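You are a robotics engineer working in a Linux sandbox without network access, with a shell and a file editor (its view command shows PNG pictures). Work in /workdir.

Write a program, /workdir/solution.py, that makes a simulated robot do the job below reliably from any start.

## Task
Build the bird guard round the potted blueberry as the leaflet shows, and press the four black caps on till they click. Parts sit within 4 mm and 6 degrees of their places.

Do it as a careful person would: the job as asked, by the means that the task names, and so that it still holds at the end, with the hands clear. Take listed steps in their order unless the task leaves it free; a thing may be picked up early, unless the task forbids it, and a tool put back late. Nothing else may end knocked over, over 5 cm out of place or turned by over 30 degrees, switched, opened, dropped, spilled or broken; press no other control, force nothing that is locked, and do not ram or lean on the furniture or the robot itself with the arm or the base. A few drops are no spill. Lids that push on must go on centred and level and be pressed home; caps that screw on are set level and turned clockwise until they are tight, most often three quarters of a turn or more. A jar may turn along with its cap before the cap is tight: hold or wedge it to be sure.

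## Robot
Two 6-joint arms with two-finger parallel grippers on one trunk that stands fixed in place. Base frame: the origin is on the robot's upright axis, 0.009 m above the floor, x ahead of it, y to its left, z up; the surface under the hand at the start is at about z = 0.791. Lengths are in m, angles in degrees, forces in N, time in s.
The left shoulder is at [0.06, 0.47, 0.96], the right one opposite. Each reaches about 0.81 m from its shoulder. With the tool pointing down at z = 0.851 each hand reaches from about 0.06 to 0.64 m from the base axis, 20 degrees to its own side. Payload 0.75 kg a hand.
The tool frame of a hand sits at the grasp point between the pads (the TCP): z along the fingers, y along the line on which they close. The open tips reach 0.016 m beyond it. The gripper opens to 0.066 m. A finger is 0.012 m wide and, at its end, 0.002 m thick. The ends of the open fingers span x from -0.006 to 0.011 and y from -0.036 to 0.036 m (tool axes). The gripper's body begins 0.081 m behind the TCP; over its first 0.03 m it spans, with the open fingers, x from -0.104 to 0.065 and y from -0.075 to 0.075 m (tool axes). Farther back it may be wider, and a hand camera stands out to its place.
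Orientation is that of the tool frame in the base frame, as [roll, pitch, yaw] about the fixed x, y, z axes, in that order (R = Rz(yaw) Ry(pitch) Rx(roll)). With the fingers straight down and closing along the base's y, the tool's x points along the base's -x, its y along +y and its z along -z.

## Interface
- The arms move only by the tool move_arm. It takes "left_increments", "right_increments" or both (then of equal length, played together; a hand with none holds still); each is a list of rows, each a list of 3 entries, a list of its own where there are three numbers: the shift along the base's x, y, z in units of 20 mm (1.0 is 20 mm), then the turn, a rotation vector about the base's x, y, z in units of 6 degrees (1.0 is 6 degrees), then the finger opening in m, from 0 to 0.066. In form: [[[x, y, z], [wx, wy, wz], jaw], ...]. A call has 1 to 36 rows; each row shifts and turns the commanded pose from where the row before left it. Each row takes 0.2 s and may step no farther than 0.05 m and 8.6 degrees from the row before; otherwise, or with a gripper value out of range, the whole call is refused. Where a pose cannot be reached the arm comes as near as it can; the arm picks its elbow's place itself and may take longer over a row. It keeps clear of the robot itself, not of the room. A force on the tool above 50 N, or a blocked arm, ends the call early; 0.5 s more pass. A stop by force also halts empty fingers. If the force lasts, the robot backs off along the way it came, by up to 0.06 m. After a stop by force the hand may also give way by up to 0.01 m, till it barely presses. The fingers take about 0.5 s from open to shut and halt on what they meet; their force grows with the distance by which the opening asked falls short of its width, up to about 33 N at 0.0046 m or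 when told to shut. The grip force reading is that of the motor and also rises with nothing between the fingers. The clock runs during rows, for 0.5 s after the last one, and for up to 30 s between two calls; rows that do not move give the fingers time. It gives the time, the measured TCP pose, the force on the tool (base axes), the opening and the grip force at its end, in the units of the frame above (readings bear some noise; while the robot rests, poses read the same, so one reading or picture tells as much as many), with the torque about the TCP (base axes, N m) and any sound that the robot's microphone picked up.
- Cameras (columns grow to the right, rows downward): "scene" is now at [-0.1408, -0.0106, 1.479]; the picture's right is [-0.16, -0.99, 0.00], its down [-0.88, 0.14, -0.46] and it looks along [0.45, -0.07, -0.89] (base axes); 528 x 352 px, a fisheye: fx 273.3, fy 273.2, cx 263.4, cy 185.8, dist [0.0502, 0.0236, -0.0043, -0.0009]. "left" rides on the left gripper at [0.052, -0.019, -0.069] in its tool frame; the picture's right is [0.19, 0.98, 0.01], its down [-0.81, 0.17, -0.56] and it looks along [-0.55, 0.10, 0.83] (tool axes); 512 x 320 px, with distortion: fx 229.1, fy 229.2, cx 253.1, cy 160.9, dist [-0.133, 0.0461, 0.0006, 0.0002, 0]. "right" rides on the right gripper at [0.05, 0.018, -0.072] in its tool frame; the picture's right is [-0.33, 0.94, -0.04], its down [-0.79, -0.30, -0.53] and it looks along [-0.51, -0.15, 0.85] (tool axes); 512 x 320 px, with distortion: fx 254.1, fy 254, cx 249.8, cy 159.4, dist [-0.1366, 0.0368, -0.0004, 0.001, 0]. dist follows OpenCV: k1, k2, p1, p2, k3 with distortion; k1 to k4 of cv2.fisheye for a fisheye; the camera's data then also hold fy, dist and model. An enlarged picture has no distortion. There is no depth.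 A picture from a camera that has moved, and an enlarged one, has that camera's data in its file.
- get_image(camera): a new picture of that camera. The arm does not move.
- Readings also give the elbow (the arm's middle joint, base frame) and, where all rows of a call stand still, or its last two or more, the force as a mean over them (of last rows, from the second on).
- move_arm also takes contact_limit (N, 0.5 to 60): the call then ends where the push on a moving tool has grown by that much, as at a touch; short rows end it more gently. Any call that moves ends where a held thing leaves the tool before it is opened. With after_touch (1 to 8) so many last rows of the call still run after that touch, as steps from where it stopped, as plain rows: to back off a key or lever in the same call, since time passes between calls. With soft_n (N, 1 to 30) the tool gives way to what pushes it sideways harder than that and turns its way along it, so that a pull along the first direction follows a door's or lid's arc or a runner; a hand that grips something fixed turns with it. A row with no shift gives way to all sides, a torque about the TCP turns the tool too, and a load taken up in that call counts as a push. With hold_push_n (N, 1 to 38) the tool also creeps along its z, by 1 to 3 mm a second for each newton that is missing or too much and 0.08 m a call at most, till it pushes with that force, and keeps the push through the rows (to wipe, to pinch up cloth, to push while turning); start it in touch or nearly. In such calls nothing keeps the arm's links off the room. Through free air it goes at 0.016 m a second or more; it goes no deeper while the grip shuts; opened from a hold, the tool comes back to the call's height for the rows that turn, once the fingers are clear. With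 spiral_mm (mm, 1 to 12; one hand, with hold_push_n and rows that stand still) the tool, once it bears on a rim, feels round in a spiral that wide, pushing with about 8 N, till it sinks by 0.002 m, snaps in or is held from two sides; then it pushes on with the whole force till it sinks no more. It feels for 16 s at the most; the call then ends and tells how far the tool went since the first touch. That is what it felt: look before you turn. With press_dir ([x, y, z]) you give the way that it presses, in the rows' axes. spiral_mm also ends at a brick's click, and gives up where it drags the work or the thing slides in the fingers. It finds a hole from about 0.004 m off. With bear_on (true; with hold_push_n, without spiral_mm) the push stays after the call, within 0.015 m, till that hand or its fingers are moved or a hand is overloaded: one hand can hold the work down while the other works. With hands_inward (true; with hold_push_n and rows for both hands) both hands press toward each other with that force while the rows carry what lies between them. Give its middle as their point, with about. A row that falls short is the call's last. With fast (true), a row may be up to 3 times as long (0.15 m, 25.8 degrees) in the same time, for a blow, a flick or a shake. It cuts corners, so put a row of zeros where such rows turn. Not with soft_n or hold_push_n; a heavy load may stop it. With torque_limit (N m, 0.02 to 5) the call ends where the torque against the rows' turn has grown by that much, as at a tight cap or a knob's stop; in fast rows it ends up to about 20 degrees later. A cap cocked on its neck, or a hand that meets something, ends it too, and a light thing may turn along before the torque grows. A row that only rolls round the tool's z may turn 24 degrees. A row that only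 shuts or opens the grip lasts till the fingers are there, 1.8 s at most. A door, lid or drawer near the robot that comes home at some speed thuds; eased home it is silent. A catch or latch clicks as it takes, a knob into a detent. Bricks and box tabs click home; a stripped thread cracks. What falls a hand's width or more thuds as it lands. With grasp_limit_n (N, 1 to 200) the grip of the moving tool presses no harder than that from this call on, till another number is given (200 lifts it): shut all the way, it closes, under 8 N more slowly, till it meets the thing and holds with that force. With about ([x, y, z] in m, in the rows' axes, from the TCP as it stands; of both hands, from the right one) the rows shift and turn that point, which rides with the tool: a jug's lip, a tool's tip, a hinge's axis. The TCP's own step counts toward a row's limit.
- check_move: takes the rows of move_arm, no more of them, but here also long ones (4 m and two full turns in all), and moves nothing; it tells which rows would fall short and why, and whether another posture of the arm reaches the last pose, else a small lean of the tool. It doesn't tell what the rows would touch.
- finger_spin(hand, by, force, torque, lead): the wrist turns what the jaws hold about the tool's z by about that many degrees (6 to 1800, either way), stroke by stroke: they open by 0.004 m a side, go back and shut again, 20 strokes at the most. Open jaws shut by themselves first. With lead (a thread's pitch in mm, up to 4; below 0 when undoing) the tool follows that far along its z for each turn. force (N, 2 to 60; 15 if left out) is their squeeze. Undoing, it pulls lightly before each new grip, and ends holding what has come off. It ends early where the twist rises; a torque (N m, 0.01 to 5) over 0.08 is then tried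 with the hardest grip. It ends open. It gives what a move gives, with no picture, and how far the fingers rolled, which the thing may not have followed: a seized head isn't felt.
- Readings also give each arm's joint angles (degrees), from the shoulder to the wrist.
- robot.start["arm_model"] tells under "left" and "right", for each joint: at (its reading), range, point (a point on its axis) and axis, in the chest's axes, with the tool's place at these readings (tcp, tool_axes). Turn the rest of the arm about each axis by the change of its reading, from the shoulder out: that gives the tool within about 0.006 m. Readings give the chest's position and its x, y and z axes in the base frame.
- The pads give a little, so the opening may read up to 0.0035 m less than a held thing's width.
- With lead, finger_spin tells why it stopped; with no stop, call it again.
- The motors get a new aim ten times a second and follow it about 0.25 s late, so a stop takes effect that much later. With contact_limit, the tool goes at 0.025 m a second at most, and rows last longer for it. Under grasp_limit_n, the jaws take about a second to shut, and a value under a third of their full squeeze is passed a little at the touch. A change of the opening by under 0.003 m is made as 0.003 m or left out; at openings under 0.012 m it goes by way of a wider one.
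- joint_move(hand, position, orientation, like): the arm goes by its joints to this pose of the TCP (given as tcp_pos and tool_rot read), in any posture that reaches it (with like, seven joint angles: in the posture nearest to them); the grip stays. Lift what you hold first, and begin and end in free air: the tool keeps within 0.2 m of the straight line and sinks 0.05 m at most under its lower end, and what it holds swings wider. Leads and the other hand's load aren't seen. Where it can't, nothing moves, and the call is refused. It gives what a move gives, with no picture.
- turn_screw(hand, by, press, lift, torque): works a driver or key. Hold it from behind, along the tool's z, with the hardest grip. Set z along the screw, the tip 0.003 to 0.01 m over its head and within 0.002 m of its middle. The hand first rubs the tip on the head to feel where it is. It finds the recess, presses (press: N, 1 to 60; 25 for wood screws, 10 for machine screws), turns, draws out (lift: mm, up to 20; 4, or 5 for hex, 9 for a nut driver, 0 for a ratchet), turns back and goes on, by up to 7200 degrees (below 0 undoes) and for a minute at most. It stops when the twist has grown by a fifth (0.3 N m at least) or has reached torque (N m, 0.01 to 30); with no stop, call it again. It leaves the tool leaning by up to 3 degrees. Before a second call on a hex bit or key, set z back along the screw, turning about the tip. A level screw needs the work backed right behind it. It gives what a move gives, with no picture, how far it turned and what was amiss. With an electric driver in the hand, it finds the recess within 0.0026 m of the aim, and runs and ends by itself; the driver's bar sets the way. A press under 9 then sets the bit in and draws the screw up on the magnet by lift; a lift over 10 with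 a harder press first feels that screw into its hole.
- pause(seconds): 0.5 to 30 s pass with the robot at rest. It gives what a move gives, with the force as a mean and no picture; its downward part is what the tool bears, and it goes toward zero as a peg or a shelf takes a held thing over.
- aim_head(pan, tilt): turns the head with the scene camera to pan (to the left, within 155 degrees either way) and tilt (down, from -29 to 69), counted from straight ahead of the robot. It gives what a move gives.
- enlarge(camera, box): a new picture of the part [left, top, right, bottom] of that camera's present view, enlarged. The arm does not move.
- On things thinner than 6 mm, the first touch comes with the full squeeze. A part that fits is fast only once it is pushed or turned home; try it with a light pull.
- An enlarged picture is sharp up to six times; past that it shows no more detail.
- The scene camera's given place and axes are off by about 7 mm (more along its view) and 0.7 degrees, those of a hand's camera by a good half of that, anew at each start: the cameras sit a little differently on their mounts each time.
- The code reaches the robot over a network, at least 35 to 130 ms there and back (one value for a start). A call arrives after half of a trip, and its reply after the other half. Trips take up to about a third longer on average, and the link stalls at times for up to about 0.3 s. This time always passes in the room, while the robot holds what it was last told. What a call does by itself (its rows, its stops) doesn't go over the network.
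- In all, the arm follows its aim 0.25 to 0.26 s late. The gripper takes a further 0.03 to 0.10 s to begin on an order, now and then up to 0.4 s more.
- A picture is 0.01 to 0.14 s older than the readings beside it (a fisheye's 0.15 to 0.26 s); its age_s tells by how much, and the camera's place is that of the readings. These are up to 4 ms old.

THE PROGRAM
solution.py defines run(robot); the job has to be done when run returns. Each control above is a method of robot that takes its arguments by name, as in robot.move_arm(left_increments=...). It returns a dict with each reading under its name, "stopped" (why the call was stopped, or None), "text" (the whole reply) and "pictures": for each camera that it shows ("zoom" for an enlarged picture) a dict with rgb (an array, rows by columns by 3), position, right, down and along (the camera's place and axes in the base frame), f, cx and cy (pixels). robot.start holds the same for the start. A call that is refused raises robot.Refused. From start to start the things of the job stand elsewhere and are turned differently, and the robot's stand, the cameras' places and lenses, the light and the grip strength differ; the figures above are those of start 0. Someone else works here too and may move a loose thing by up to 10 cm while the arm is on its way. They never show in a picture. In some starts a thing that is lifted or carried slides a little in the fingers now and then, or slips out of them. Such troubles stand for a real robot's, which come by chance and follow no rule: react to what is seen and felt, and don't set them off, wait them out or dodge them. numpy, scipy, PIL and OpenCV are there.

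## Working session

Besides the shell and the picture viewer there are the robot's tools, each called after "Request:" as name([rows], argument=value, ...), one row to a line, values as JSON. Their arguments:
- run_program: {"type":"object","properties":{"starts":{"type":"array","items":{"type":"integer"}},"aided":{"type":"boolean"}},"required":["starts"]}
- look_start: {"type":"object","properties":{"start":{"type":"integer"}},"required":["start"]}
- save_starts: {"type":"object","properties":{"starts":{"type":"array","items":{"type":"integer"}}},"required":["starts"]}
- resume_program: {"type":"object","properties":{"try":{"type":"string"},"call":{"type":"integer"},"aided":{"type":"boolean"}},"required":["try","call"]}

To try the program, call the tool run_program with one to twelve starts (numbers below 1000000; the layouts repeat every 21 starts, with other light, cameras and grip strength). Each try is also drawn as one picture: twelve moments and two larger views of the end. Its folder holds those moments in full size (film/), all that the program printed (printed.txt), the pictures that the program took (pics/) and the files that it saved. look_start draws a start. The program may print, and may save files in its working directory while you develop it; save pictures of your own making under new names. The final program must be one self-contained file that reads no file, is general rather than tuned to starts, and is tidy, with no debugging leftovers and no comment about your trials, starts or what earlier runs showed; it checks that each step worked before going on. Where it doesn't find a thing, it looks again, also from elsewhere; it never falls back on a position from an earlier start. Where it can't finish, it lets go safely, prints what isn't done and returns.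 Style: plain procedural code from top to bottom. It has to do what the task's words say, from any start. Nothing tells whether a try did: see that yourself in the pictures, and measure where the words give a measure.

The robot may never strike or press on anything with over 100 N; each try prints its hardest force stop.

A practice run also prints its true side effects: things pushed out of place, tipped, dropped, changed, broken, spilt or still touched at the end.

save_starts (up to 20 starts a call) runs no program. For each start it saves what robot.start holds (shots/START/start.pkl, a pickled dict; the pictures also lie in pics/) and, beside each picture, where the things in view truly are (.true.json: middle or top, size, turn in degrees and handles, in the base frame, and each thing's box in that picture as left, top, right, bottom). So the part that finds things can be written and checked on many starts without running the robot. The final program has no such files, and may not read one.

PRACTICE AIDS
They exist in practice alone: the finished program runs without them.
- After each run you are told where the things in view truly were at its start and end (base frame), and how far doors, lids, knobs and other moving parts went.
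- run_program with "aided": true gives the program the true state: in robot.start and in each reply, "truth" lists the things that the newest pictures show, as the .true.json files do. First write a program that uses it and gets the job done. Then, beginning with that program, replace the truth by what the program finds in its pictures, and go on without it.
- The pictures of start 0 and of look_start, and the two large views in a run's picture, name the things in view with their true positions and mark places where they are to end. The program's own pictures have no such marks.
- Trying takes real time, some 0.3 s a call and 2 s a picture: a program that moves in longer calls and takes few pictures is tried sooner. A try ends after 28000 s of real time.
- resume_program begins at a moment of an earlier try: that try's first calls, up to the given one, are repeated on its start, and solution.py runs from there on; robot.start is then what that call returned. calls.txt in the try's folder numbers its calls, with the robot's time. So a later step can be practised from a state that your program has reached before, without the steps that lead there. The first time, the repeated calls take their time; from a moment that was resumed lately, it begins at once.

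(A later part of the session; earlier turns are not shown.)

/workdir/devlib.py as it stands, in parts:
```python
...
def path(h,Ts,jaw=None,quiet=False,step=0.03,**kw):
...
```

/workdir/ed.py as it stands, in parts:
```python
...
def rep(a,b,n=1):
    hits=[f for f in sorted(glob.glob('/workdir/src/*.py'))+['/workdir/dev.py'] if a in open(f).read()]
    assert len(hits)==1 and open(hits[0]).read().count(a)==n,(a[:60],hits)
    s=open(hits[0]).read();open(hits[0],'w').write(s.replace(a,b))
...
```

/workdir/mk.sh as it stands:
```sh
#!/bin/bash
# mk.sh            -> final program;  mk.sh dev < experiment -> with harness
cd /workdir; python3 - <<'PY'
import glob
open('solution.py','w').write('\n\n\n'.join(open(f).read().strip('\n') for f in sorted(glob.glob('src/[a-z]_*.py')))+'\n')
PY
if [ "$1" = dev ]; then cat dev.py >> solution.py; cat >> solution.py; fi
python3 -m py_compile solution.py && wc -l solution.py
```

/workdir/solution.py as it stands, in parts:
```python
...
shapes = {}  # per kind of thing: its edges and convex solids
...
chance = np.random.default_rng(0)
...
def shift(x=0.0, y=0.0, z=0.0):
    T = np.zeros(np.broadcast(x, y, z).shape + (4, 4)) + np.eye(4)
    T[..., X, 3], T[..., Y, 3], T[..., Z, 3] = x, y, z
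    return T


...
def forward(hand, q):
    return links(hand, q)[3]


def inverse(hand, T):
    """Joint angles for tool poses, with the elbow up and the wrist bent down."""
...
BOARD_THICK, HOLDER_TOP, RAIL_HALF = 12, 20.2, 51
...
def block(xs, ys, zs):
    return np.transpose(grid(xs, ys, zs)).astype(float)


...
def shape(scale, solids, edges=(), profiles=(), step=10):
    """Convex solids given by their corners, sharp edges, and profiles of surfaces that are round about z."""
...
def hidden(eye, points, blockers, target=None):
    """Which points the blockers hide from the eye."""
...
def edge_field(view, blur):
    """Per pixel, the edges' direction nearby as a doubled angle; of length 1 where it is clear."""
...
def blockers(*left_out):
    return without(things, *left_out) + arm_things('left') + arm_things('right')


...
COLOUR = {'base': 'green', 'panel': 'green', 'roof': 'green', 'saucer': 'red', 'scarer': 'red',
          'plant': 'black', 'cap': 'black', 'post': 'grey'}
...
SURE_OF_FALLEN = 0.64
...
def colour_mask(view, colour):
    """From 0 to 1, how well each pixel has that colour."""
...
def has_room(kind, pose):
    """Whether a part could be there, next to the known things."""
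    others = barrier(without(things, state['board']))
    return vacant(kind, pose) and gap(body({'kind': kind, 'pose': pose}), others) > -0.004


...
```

```bash
cd /workdir && sed -n 140,147p src/b_shapes.py && echo ---- && sed -n 178,186p src/d_motion.py && echo ---- && sed -n 36,50p src/e_survey.py && echo ---- && sed -n 262,280p src/e_survey.py && echo ---- && sed -n 355,368p src/e_survey.py; cat ed.py
```

```text
    # Seen from the board: the bench, and the room kept for the leaflet and for what stands behind and beside it.
    leaflet = np.vstack([block((162, 600), (-430, 82), [-12]), block((205, 600), (-430, 82), [270])])
    shapes['bench'] = shape(scale, [block((-230, 900), (-900, 900), (-200, -BOARD_THICK)), leaflet,
                                    block((280, 900), (-900, 900), (-12, 400)), block((-190, 900), (445, 900), (-12, 65)),
                                    block((-190, 900), (540, 900), (-12, 325)),
                                    block((-190, 900), (-900, -425), (-12, 325))], step=300)

----


def branch(hand, q, toward, boldness):
    """A random posture near this one, but higher."""
    if chance.random() < 0.4:
        return inverse(hand, shift(*chance.uniform(0, 0.2 * boldness) * chance.normal([0, 0, 1], 0.4)) @ forward(hand, q))
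    q = q + chance.uniform(0, boldness, 6) * (toward - q)
    up = chance.uniform(0, 50 * boldness)
    bend = up * chance.uniform(-0.2, 1.5)
----

    A panel's mesh accounts for nothing, since another part may show before it or through it."""
    explained = silhouette(view, [t for t in known if t['kind'] != 'panel'])
    for panel in (t for t in known if t['kind'] == 'panel'):
        edges = outline(view, 'panel', panel['pose'], without(known, panel))
        ends = [project(view, apply(panel['pose'], edges[:, :3] + reach * edges[:, 3:])) for reach in (-0.005, 0.005)]
        cv2.polylines(explained, np.int32(np.stack(ends, 1).round()), False, 1, 2)
    mask = cv2.dilate(cv2.erode(colour_mask(view, COLOUR[kind]) * (1 - cv2.dilate(explained, None)), None), np.ones((11, 11)))
    return edge_field(view, 3) * mask[..., None]


def likeness(view, pose, hiding):
    """How exactly a cap's outline lies on edges, and whether it is grey, darker than the ground and lit from above."""
    cap, eye = {'kind': 'cap', 'pose': pose}, view['eye'][:3, 3]
    _, _, miss, weight = edge_equations(view, cap, hiding, 2)
----
def has_fallen(kind, pose):
    return kind in ('post', 'panel') and lean(pose) > 15


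def credible(view, kind, pose, score):
    """Whether a match for a fallen part is good, has its colour, and is neither mostly hidden nor seen edge on."""
    eye, points = view['eye'][:3, 3], body({'kind': kind, 'pose': pose})
    pixels, _, inside = draw_edges(view, pose, outline(view, kind, pose, blockers()))
    columns, rows = np.int32(pixels[inside]).T
    edge_on = kind == 'panel' and abs(unit(pose[:3, 3] - eye) @ pose[:3, X]) < 0.25
    return score > SURE_OF_FALLEN - 0.04 and has_room(kind, pose) and np.mean(hidden(eye, points, blockers())) < 0.85 and not edge_on \
        and cv2.dilate(colour_mask(view, COLOUR[kind]), None)[rows, columns].sum() > 0.52 * len(rows)


def find_parts(view, kind, former=()):
    """Find the loose parts of a kind: where they were, in the board's holders, or anywhere on the bench."""
    if kind == 'cap':
        return find_caps(view, former)
    likely = [(pose, 0) for pose in former] + [(pose, 0.1) for pose in holder_poses(kind)]
----
def tour(hand, count):
    """Sight the base from postures that differ as much as they can."""
    target = middle_of(things[0])
    bearing = heading(target - shoulder(hand))
    choice = viewpoints(hand, target, bearing + span(75, 25), (15, 28, 40, 52, 62), (0.27, 0.31, 0.39, 0.47),
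                        span(120, 40))
    obstacles = barrier(surroundings() + arm_things(OTHER[hand]))
    choice = np.array([q for q in choice if gap(cloud(arm_things(hand, q, OPEN)), obstacles) > 0.02])
    scaled = np.c_[choice * [2, 3, 2, 1, 1.5, 0.6], 900 * np.linalg.norm(forward(hand, choice)[:, :3, 3] - target, axis=1)]
    chosen = [chance.integers(len(choice))]
    while len(chosen) < count:
        chosen.append(np.linalg.norm(scaled[:, None] - scaled[chosen], axis=2).min(1).argmax())
    sightings = []
    while chosen:
import glob
def rep(a,b,n=1):
    hits=[f for f in sorted(glob.glob('/workdir/src/*.py'))+['/workdir/dev.py'] if a in open(f).read()]
    assert len(hits)==1 and open(hits[0]).read().count(a)==n,(a[:60],hits)
    s=open(hits[0]).read();open(hits[0],'w').write(s.replace(a,b))
def fn(name,text):
    "replace a top-level function"
    import re
    for f in sorted(glob.glob('/workdir/src/*.py')):
        s=open(f).read();m=re.search(r'^def %s\(.*?(?=\n\n\n|\Z)'%name,s,re.S|re.M)
        if m:
            t=text.strip('\n');open(f,'w').write((s[:m.start()]+t+s[m.end():] if t else s[:m.start()]+s[m.end()+3:]).rstrip('\n')+'\n');return
    raise KeyError(name)
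```

```bash
cd /workdir && cat > /tmp/e1.py <<'EOF'
import sys; sys.path.insert(0,'/workdir')
from ed import *
rep("""    shapes['bench'] = shape(scale, [block((-230, 900), (-900, 900), (-200, -BOARD_THICK)), leaflet,
                                    block((280, 900), (-900, 900), (-12, 400)), block((-190, 900), (445, 900), (-12, 65)),
""","""    shapes['bench'] = shape(scale, [block((-230, 900), (-900, 900), (-200, -BOARD_THICK)), leaflet,
                                    block((280, 900), (-900, 900), (-12, 400)),
                                    block((-190, 900), (445, 900), (-12, 65)),
""")
rep("""        return inverse(hand, shift(*chance.uniform(0, 0.2 * boldness) * chance.normal([0, 0, 1], 0.4)) @ forward(hand, q))
""","""        rise = chance.uniform(0, 0.2 * boldness) * chance.normal([0, 0, 1], 0.4)
        return inverse(hand, shift(*rise) @ forward(hand, q))
""")
rep("""    mask = cv2.dilate(cv2.erode(colour_mask(view, COLOUR[kind]) * (1 - cv2.dilate(explained, None)), None), np.ones((11, 11)))
    return edge_field(view, 3) * mask[..., None]
""","""    mask = cv2.erode(colour_mask(view, COLOUR[kind]) * (1 - cv2.dilate(explained, None)), None)
    return edge_field(view, 3) * cv2.dilate(mask, np.ones((11, 11)))[..., None]
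""")
rep("""    return score > SURE_OF_FALLEN - 0.04 and has_room(kind, pose) and np.mean(hidden(eye, points, blockers())) < 0.85 and not edge_on \\
        and cv2.dilate(colour_mask(view, COLOUR[kind]), None)[rows, columns].sum() > 0.52 * len(rows)
""","""    coloured = cv2.dilate(colour_mask(view, COLOUR[kind]), None)[rows, columns].sum() > 0.52 * len(rows)
    return (score > SURE_OF_FALLEN - 0.04 and coloured and not edge_on and has_room(kind, pose)
            and np.mean(hidden(eye, points, blockers())) < 0.85)
""")
rep("""    scaled = np.c_[choice * [2, 3, 2, 1, 1.5, 0.6], 900 * np.linalg.norm(forward(hand, choice)[:, :3, 3] - target, axis=1)]
""","""    distance = np.linalg.norm(forward(hand, choice)[:, :3, 3] - target, axis=1)
    scaled = np.c_[choice * [2, 3, 2, 1, 1.5, 0.6], 900 * distance]
""")
EOF
python3 /tmp/e1.py && ./mk.sh && awk 'length>120 {print FILENAME": "FNR": "length}' solution.py; grep -n "truth\|log(" solution.py | head
```

```text
2294 solution.py
501:        image = np.log(view['image'])
933:        r, g, b = cv2.split(np.log(cv2.blur(view['image'], (3, 3)) / view['white']))
972:    light = np.log(colours_at(view, sides)) @ [2, 0, -1]
981:    shading = np.cov(np.log(colours_at(view, pixels)[0]).mean(1), normals[seen] @ [-0.3, 0, 1]) + 0.006 * np.eye(2)
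```

Request:
run_program(starts=[200,201,202,203,204,205,206,207,208,209,210,211])

```text
start 200: the simulator could not run this start; take another

start 201: the program ran to its end; ended at 1051 s after 697 calls; force stops 0; side effects: none; picture: runs/035_start201/film.png
truly, at the start (base frame, m): grooved post middle [0.59, 0.227, 0.918], turned 85.0 degrees; mesh panel middle [0.587, 0.104, 0.892], turned -95.0 degrees; grooved post middle [0.516, 0.233, 0.918], turned 85.0 degrees; mesh panel middle [0.536, 0.108, 0.892], turned -95.0 degrees; grooved post middle [0.442, 0.24, 0.918], turned 85.0 degrees; mesh panel middle [0.484, 0.112, 0.892], turned -95.0 degrees; grooved post middle [0.368, 0.246, 0.918], turned 82.0 degrees; mesh panel middle [0.43, 0.117, 0.892], turned -95.0 degrees; little saucer middle [0.328, -0.226, 0.827], turned -95.0 degrees; potted blueberry middle [0.317, -0.339, 0.897], turned -95.0 degrees; mesh roof middle [0.476, -0.354, 0.835], turned -95.0 degrees; bird scarer middle [0.507, -0.227, 0.856], turned -95.0 degrees; post cap middle [0.329, 0.227, 0.83], turned 101.0 degrees; post cap middle [0.348, 0.034, 0.83], turned 158.0 degrees; post cap middle [0.263, 0.004, 0.818], turned 176.0 degrees; post cap middle [0.319, 0.154, 0.831], turned 29.0 degrees
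truly, at the end (base frame, m): grooved post middle [0.399, -0.005, 0.924], turned 167.0 degrees; mesh panel middle [0.382, -0.078, 0.926], turned -104.0 degrees; grooved post middle [0.51, -0.185, 0.924], turned 77.0 degrees; mesh panel middle [0.527, -0.112, 0.926], turned -103.0 degrees; grooved post middle [0.365, -0.151, 0.924], turned -13.0 degrees; mesh panel middle [0.439, -0.167, 0.926], turned 167.0 degrees; grooved post middle [0.544, -0.04, 0.924], turned 77.0 degrees; mesh panel middle [0.472, -0.022, 0.926], turned -13.0 degrees; little saucer middle [0.455, -0.095, 0.833], turned 110.0 degrees; potted blueberry middle [0.453, -0.094, 0.907], turned -48.0 degrees; mesh roof middle [0.456, -0.094, 1.019], turned -103.0 degrees; bird scarer middle [0.456, -0.095, 1.047], turned -104.0 degrees; post cap middle [0.399, -0.005, 1.026], turned 176.0 degrees; post cap middle [0.365, -0.151, 1.026], turned 157.0 degrees; post cap middle [0.51, -0.185, 1.026], turned -36.0 degrees; post cap middle [0.544, -0.04, 1.026], turned 97.0 degrees
The bird guard is built, and all four caps have clicked.

start 202: the program ran to its end; ended at 2501 s after 1081 calls; force stops 0; side effects: none; picture: runs/035_start202/film.png
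truly, at the start (base frame, m): grooved post middle [0.606, 0.208, 0.902], turned 84.0 degrees; mesh panel middle [0.597, 0.093, 0.878], turned -96.0 degrees; grooved post middle [0.537, 0.215, 0.902], turned 84.0 degrees; mesh panel middle [0.553, 0.098, 0.878], turned -96.0 degrees; grooved post middle [0.467, 0.222, 0.902], turned 84.0 degrees; mesh panel middle [0.501, 0.103, 0.878], turned -96.0 degrees; grooved post middle [0.398, 0.229, 0.902], turned 84.0 degrees; mesh panel middle [0.453, 0.108, 0.878], turned -96.0 degrees; little saucer middle [0.354, -0.211, 0.817], turned -96.0 degrees; potted blueberry middle [0.334, -0.394, 0.882], turned -59.0 degrees; mesh roof middle [0.491, -0.332, 0.824], turned -96.0 degrees; bird scarer middle [0.522, -0.214, 0.844], turned -96.0 degrees; post cap middle [0.408, 0.057, 0.82], turned 159.0 degrees; post cap middle [0.451, 0.285, 0.808], turned 29.0 degrees; post cap middle [0.314, 0.184, 0.808], turned 172.0 degrees; part-used water bottle middle [0.466, 0.634, 0.959], turned -153.0 degrees
truly, at the end (base frame, m): grooved post middle [0.44, -0.014, 0.908], turned 84.0 degrees; mesh panel middle [0.432, -0.083, 0.909], turned -96.0 degrees; grooved post middle [0.426, -0.152, 0.908], turned 84.0 degrees; grooved post middle [0.564, -0.166, 0.908], turned -96.0 degrees; mesh panel middle [0.572, -0.097, 0.909], turned -96.0 degrees; grooved post middle [0.579, -0.028, 0.908], turned -6.0 degrees; mesh panel middle [0.496, -0.158, 0.909], turned 174.0 degrees; little saucer middle [0.503, -0.091, 0.823], turned -23.0 degrees; potted blueberry middle [0.501, -0.091, 0.891], turned 5.0 degrees; mesh roof middle [0.501, -0.091, 0.997], turned -96.0 degrees; bird scarer middle [0.522, -0.214, 0.844], turned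 -96.0 degrees; post cap middle [0.564, -0.166, 1.002], turned -176.0 degrees; post cap middle [0.426, -0.152, 1.002], turned 146.0 degrees; post cap middle [0.579, -0.028, 1.002], turned 111.0 degrees; bottle cap middle [0.466, 0.634, 1.117], turned -153.0 degrees; part-used water bottle middle [0.466, 0.634, 0.959], turned -153.0 degrees
Setback: no hand can take the cap to its place.
Setback: no hand can take the cap to its place.
Setback: no hand can take the cap to its place.
Setback: no hand can take the cap to its place.
Setback: no loose cap is to be found.
Setback: the cap is not seen where it should be.
Setback: no hand can take the cap to its place.
Setback: the cap is not seen where it should be.
Setback: no hand can take the cap to its place.
Setback: no loose cap is to be found.
Setback: the cap is not seen where it should be.
Setback: no hand can take the cap to its place.
Setback: no hand can take the cap to its place.
Setback: the cap is not seen where it should be.
Setback: the cap is not seen where it should be.
Setback: no loose cap is to be found.
Setback: no hand can take the cap to its place.
Setback: no hand can take the cap to its place.
Setback: no hand can take the cap to its place.
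Setback: no hand can take the cap to its place.
Stopped, since twenty attempts were not enough. Not fitted: cap, scarer.

start 203: the program ran to its end; ended at 1086 s after 750 calls; force stops 0; side effects: none; picture: runs/035_start203/film.png
truly, at the start (base frame, m): grooved post middle [0.618, 0.21, 0.917], turned 90.0 degrees; mesh panel middle [0.624, 0.091, 0.892], turned -90.0 degrees; grooved post middle [0.546, 0.21, 0.917], turned 90.0 degrees; mesh panel middle [0.574, 0.091, 0.892], turned -90.0 degrees; grooved post middle [0.474, 0.211, 0.917], turned 90.0 degrees; mesh panel middle [0.525, 0.092, 0.892], turned -90.0 degrees; grooved post middle [0.402, 0.211, 0.917], turned 90.0 degrees; mesh panel middle [0.475, 0.092, 0.892], turned -90.0 degrees; little saucer middle [0.4, -0.246, 0.83], turned -90.0 degrees; potted blueberry middle [0.398, -0.355, 0.897], turned -90.0 degrees; mesh roof middle [0.553, -0.357, 0.837], turned -90.0 degrees; bird scarer middle [0.573, -0.232, 0.858], turned -90.0 degrees; post cap middle [0.384, 0.037, 0.833], turned 65.0 degrees; post cap middle [0.335, 0.063, 0.824], turned 174.0 degrees; post cap middle [0.373, 0.31, 0.821], turned -58.0 degrees; guard board middle [0.501, -0.107, 0.825], turned -90.0 degrees
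truly, at the end (base frame, m): grooved post middle [0.475, -0.009, 0.923], turned 67.0 degrees; mesh panel middle [0.448, -0.075, 0.925], turned -114.0 degrees; grooved post middle [0.418, -0.141, 0.923], turned 66.0 degrees; mesh panel middle [0.578, -0.133, 0.925], turned -113.0 degrees; grooved post middle [0.55, -0.198, 0.923], turned -24.0 degrees; mesh panel middle [0.484, -0.17, 0.925], turned 156.0 degrees; grooved post middle [0.607, -0.066, 0.923], turned -23.0 degrees; mesh panel middle [0.541, -0.039, 0.925], turned -23.0 degrees; little saucer middle [0.513, -0.104, 0.835], turned -21.0 degrees; potted blueberry middle [0.512, -0.104, 0.907], turned -34.0 degrees; mesh roof middle [0.514, -0.106, 1.015], turned -114.0 degrees; bird scarer middle [0.514, -0.106, 1.042], turned -115.0 degrees; post cap middle [0.607, -0.066, 1.021], turned -112.0 degrees; post cap middle [0.475, -0.009, 1.021], turned 156.0 degrees; post cap middle [0.55, -0.198, 1.021], turned -42.0 degrees; post cap middle [0.418, -0.141, 1.021], turned -160.0 degrees
truly, parts that move: small spray bottle trigger turns from 0 (shut) to 20 (open) degrees: -0 at the start, -0 to -0 on the way, -0 at the end
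Setback: the cap has turned in the fingers.
The bird guard is built, and all four caps have clicked.

start 204: the program ran to its end; ended at 962 s after 619 calls; force stops 0; side effects: none; picture: runs/035_start204/film.png
truly, at the start (base frame, m): grooved post middle [0.526, 0.231, 0.902], turned 86.0 degrees; mesh panel middle [0.532, 0.109, 0.877], turned -91.0 degrees; grooved post middle [0.453, 0.232, 0.902], turned 89.0 degrees; mesh panel middle [0.481, 0.11, 0.877], turned -91.0 degrees; grooved post middle [0.379, 0.233, 0.902], turned 89.0 degrees; mesh panel middle [0.43, 0.111, 0.877], turned -91.0 degrees; grooved post middle [0.306, 0.233, 0.902], turned 89.0 degrees; mesh panel middle [0.377, 0.111, 0.877], turned -91.0 degrees; little saucer middle [0.3, -0.233, 0.812], turned -91.0 degrees; potted blueberry middle [0.29, -0.41, 0.881], turned -119.0 degrees; mesh roof middle [0.455, -0.348, 0.82], turned -91.0 degrees; bird scarer middle [0.476, -0.221, 0.841], turned -91.0 degrees; post cap middle [0.262, 0.031, 0.816], turned 57.0 degrees; post cap middle [0.326, 0.036, 0.816], turned 79.0 degrees; post cap middle [0.224, -0.049, 0.803], turned 112.0 degrees; sown clay pot middle [0.29, 0.72, 0.836], turned 32.0 degrees
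truly, at the end (base frame, m): grooved post middle [0.372, -0.019, 0.908], turned 179.0 degrees; grooved post middle [0.369, -0.166, 0.908], turned -1.0 degrees; mesh panel middle [0.371, -0.093, 0.91], turned -91.0 degrees; grooved post middle [0.516, -0.168, 0.908], turned -1.0 degrees; mesh panel middle [0.517, -0.094, 0.91], turned -91.0 degrees; grooved post middle [0.518, -0.021, 0.908], turned -1.0 degrees; mesh panel middle [0.443, -0.166, 0.91], turned 179.0 degrees; little saucer middle [0.444, -0.094, 0.818], turned -71.0 degrees; potted blueberry middle [0.441, -0.093, 0.891], turned -49.0 degrees; mesh roof middle [0.445, -0.093, 1.002], turned -1.0 degrees; bird scarer middle [0.445, -0.093, 1.029], turned -93.0 degrees; post cap middle [0.518, -0.021, 1.008], turned 101.0 degrees; post cap middle [0.372, -0.019, 1.008], turned -168.0 degrees; post cap middle [0.369, -0.166, 1.008], turned 136.0 degrees; post cap middle [0.516, -0.168, 1.008], turned -103.0 degrees; small spray bottle trigger middle [0.549, -0.608, 0.971], turned to -0.0 degrees (shut 0.0, open 20.0)
truly, parts that move: small spray bottle trigger turns from 0 (shut) to 20 (open) degrees: -0 at the start, -0 to -0 on the way, -0 at the end
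The bird guard is built, and all four caps have clicked.

start 205: the simulator could not run this start; take another

start 206: the simulator could not run this start; take another

start 207: the program ran to its end; ended at 1069 s after 716 calls; force stops 0; side effects: none; picture: runs/035_start207/film.png
truly, at the start (base frame, m): grooved post middle [0.553, 0.229, 0.913], turned 91.0 degrees; mesh panel middle [0.559, 0.112, 0.889], turned -89.0 degrees; grooved post middle [0.482, 0.228, 0.913], turned 91.0 degrees; mesh panel middle [0.51, 0.111, 0.889], turned -89.0 degrees; grooved post middle [0.411, 0.226, 0.913], turned 91.0 degrees; mesh panel middle [0.464, 0.11, 0.889], turned -89.0 degrees; grooved post middle [0.34, 0.224, 0.913], turned 91.0 degrees; mesh panel middle [0.411, 0.109, 0.889], turned -89.0 degrees; little saucer middle [0.301, 0.029, 0.827], turned 50.0 degrees; potted blueberry middle [0.353, -0.335, 0.893], turned -89.0 degrees; mesh roof middle [0.506, -0.331, 0.834], turned -89.0 degrees; bird scarer middle [0.521, -0.208, 0.855], turned -89.0 degrees; post cap middle [0.398, 0.308, 0.818], turned 117.0 degrees; post cap middle [0.297, 0.232, 0.83], turned -98.0 degrees; post cap middle [0.27, -0.057, 0.818], turned -161.0 degrees; post cap middle [0.621, 0.067, 0.818], turned 83.0 degrees
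truly, at the end (base frame, m): grooved post middle [0.532, -0.171, 0.919], turned 91.0 degrees; mesh panel middle [0.388, -0.104, 0.921], turned -89.0 degrees; grooved post middle [0.387, -0.033, 0.919], turned 1.0 degrees; mesh panel middle [0.458, -0.03, 0.921], turned -178.0 degrees; grooved post middle [0.39, -0.174, 0.919], turned 1.0 degrees; mesh panel middle [0.53, -0.101, 0.921], turned -89.0 degrees; grooved post middle [0.529, -0.029, 0.919], turned 91.0 degrees; mesh panel middle [0.462, -0.172, 0.921], turned -179.0 degrees; little saucer middle [0.459, -0.101, 0.832], turned 12.0 degrees; potted blueberry middle [0.46, -0.101, 0.903], turned -41.0 degrees; mesh roof middle [0.459, -0.1, 1.01], turned -89.0 degrees; bird scarer middle [0.458, -0.1, 1.036], turned -90.0 degrees; post cap middle [0.39, -0.174, 1.016], turned 134.0 degrees; post cap middle [0.529, -0.029, 1.016], turned 105.0 degrees; post cap middle [0.532, -0.171, 1.016], turned -91.0 degrees; post cap middle [0.387, -0.033, 1.016], turned 70.0 degrees
Setback: the saucer is not seen where it should be.
Setback: the cap has turned in the fingers.
Setback: the cap has turned in the fingers.
The bird guard is built, and all four caps have clicked.

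start 208: the program ran to its end; ended at 994 s after 658 calls; force stops 0; side effects: none; picture: runs/035_start208/film.png
truly, at the start (base frame, m): grooved post middle [0.57, 0.325, 0.918], turned 89.0 degrees; mesh panel middle [0.575, 0.205, 0.892], turned -91.0 degrees; grooved post middle [0.497, 0.327, 0.918], turned 175.0 degrees; mesh panel middle [0.52, 0.206, 0.892], turned -91.0 degrees; grooved post middle [0.424, 0.328, 0.918], turned 89.0 degrees; mesh panel middle [0.47, 0.207, 0.892], turned -91.0 degrees; grooved post middle [0.352, 0.329, 0.918], turned 89.0 degrees; mesh panel middle [0.423, 0.208, 0.892], turned -91.0 degrees; little saucer middle [0.343, -0.133, 0.829], turned -91.0 degrees; potted blueberry middle [0.321, -0.314, 0.897], turned -131.0 degrees; mesh roof middle [0.497, -0.247, 0.836], turned -91.0 degrees; bird scarer middle [0.518, -0.122, 0.858], turned -91.0 degrees; post cap middle [0.305, 0.08, 0.832], turned 112.0 degrees; post cap middle [0.628, 0.288, 0.819], turned 65.0 degrees; post cap middle [0.266, 0.006, 0.82], turned -173.0 degrees; guard base middle [0.486, 0.005, 0.836], turned -91.0 degrees
truly, at the end (base frame, m): grooved post middle [0.521, 0.103, 0.923], turned 97.0 degrees; mesh panel middle [0.529, 0.03, 0.925], turned -83.0 degrees; grooved post middle [0.538, -0.042, 0.923], turned 97.0 degrees; mesh panel middle [0.466, -0.051, 0.925], turned -173.0 degrees; grooved post middle [0.394, -0.059, 0.923], turned 97.0 degrees; mesh panel middle [0.45, 0.094, 0.925], turned 7.0 degrees; grooved post middle [0.377, 0.085, 0.923], turned -173.0 degrees; mesh panel middle [0.386, 0.013, 0.925], turned -83.0 degrees; little saucer middle [0.458, 0.022, 0.835], turned -144.0 degrees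; potted blueberry middle [0.456, 0.022, 0.907], turned -74.0 degrees; mesh roof middle [0.457, 0.023, 1.017], turned 6.0 degrees; bird scarer middle [0.457, 0.024, 1.044], turned -83.0 degrees; post cap middle [0.521, 0.103, 1.023], turned 97.0 degrees; post cap middle [0.394, -0.059, 1.023], turned 155.0 degrees; post cap middle [0.377, 0.085, 1.023], turned 105.0 degrees; post cap middle [0.538, -0.042, 1.023], turned -93.0 degrees
truly, parts that move: small spray bottle trigger turns from 0 (shut) to 20 (open) degrees: -0 at the start, -0 to -0 on the way, -0 at the end
Setback: the cap has turned in the fingers.
Setback: no hand can take the cap to its place.
Setback: the cap has turned in the fingers.
Setback: the cap has turned in the fingers.
The bird guard is built, and all four caps have clicked.

start 209: the simulator could not run this start; take another

start 210: the program ran to its end; ended at 1137 s after 672 calls; force stops 0; side effects: none; picture: runs/035_start210/film.png
truly, at the start (base frame, m): grooved post middle [0.589, 0.303, 0.899], turned 94.0 degrees; mesh panel middle [0.605, 0.186, 0.874], turned -86.0 degrees; grooved post middle [0.519, 0.298, 0.899], turned 94.0 degrees; mesh panel middle [0.552, 0.183, 0.874], turned -86.0 degrees; grooved post middle [0.448, 0.293, 0.899], turned 94.0 degrees; mesh panel middle [0.503, 0.179, 0.874], turned -86.0 degrees; grooved post middle [0.377, 0.287, 0.899], turned 94.0 degrees; mesh panel middle [0.439, 0.162, 0.874], turned -73.0 degrees; little saucer middle [0.41, -0.162, 0.812], turned -86.0 degrees; potted blueberry middle [0.416, -0.27, 0.879], turned -86.0 degrees; mesh roof middle [0.568, -0.26, 0.82], turned -86.0 degrees; bird scarer middle [0.578, -0.136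, 0.84], turned -86.0 degrees; post cap middle [0.392, 0.055, 0.815], turned -99.0 degrees; post cap middle [0.331, 0.322, 0.803], turned -55.0 degrees; post cap middle [0.403, 0.375, 0.803], turned -105.0 degrees; post cap middle [0.306, 0.161, 0.803], turned -124.0 degrees
truly, at the end (base frame, m): grooved post middle [0.55, 0.06, 0.905], turned 111.0 degrees; mesh panel middle [0.574, -0.005, 0.906], turned -69.0 degrees; grooved post middle [0.417, 0.011, 0.905], turned -159.0 degrees; mesh panel middle [0.534, -0.098, 0.906], turned -159.0 degrees; grooved post middle [0.467, -0.122, 0.905], turned 21.0 degrees; mesh panel middle [0.482, 0.036, 0.906], turned -159.0 degrees; grooved post middle [0.6, -0.072, 0.905], turned -69.0 degrees; mesh panel middle [0.442, -0.055, 0.906], turned -69.0 degrees; little saucer middle [0.508, -0.03, 0.818], turned -24.0 degrees; potted blueberry middle [0.507, -0.032, 0.888], turned -35.0 degrees; mesh roof middle [0.508, -0.033, 0.995], turned -70.0 degrees; bird scarer middle [0.508, -0.033, 1.022], turned -129.0 degrees; post cap middle [0.6, -0.072, 1.001], turned 80.0 degrees; post cap middle [0.417, 0.01, 1.001], turned 58.0 degrees; post cap middle [0.467, -0.122, 1.001], turned 158.0 degrees; post cap middle [0.55, 0.06, 1.001], turned 169.0 degrees
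Setback: the cap is not seen where it should be.
The bird guard is built, and all four caps have clicked.

start 211: the program ran to its end; ended at 1042 s after 630 calls; force stops 0; side effects: none; picture: runs/035_start211/film.png
truly, at the start (base frame, m): grooved post middle [0.557, 0.333, 0.908], turned -179.0 degrees; mesh panel middle [0.574, 0.213, 0.883], turned -85.0 degrees; grooved post middle [0.484, 0.327, 0.908], turned 95.0 degrees; mesh panel middle [0.523, 0.209, 0.883], turned -85.0 degrees; grooved post middle [0.411, 0.321, 0.908], turned 95.0 degrees; mesh panel middle [0.469, 0.205, 0.883], turned -85.0 degrees; grooved post middle [0.338, 0.316, 0.908], turned 95.0 degrees; mesh panel middle [0.422, 0.201, 0.883], turned -85.0 degrees; little saucer middle [0.376, -0.149, 0.819], turned -85.0 degrees; potted blueberry middle [0.383, -0.26, 0.887], turned -85.0 degrees; mesh roof middle [0.54, -0.248, 0.826], turned -85.0 degrees; bird scarer middle [0.55, -0.12, 0.848], turned -85.0 degrees; post cap middle [0.289, 0.041, 0.809], turned -141.0 degrees; post cap middle [0.339, 0.129, 0.822], turned 147.0 degrees; post cap middle [0.297, 0.286, 0.822], turned -160.0 degrees; post cap middle [0.67, 0.152, 0.809], turned -179.0 degrees
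truly, at the end (base frame, m): grooved post middle [0.53, 0.106, 0.914], turned -167.0 degrees; mesh panel middle [0.546, 0.035, 0.916], turned -77.0 degrees; grooved post middle [0.42, -0.07, 0.914], turned 103.0 degrees; mesh panel middle [0.492, -0.053, 0.916], turned -167.0 degrees; grooved post middle [0.387, 0.073, 0.914], turned -167.0 degrees; mesh panel middle [0.458, 0.089, 0.916], turned 13.0 degrees; grooved post middle [0.563, -0.037, 0.914], turned 13.0 degrees; mesh panel middle [0.404, 0.003, 0.916], turned -77.0 degrees; little saucer middle [0.474, 0.018, 0.824], turned 137.0 degrees; potted blueberry middle [0.473, 0.018, 0.897], turned -32.0 degrees; mesh roof middle [0.477, 0.017, 1.008], turned 13.0 degrees; bird scarer middle [0.477, 0.016, 1.035], turned -78.0 degrees; post cap middle [0.563, -0.037, 1.014], turned -89.0 degrees; post cap middle [0.53, 0.106, 1.014], turned 85.0 degrees; post cap middle [0.42, -0.07, 1.014], turned 152.0 degrees; post cap middle [0.387, 0.073, 1.014], turned 154.0 degrees
The bird guard is built, and all four caps have clicked.
```

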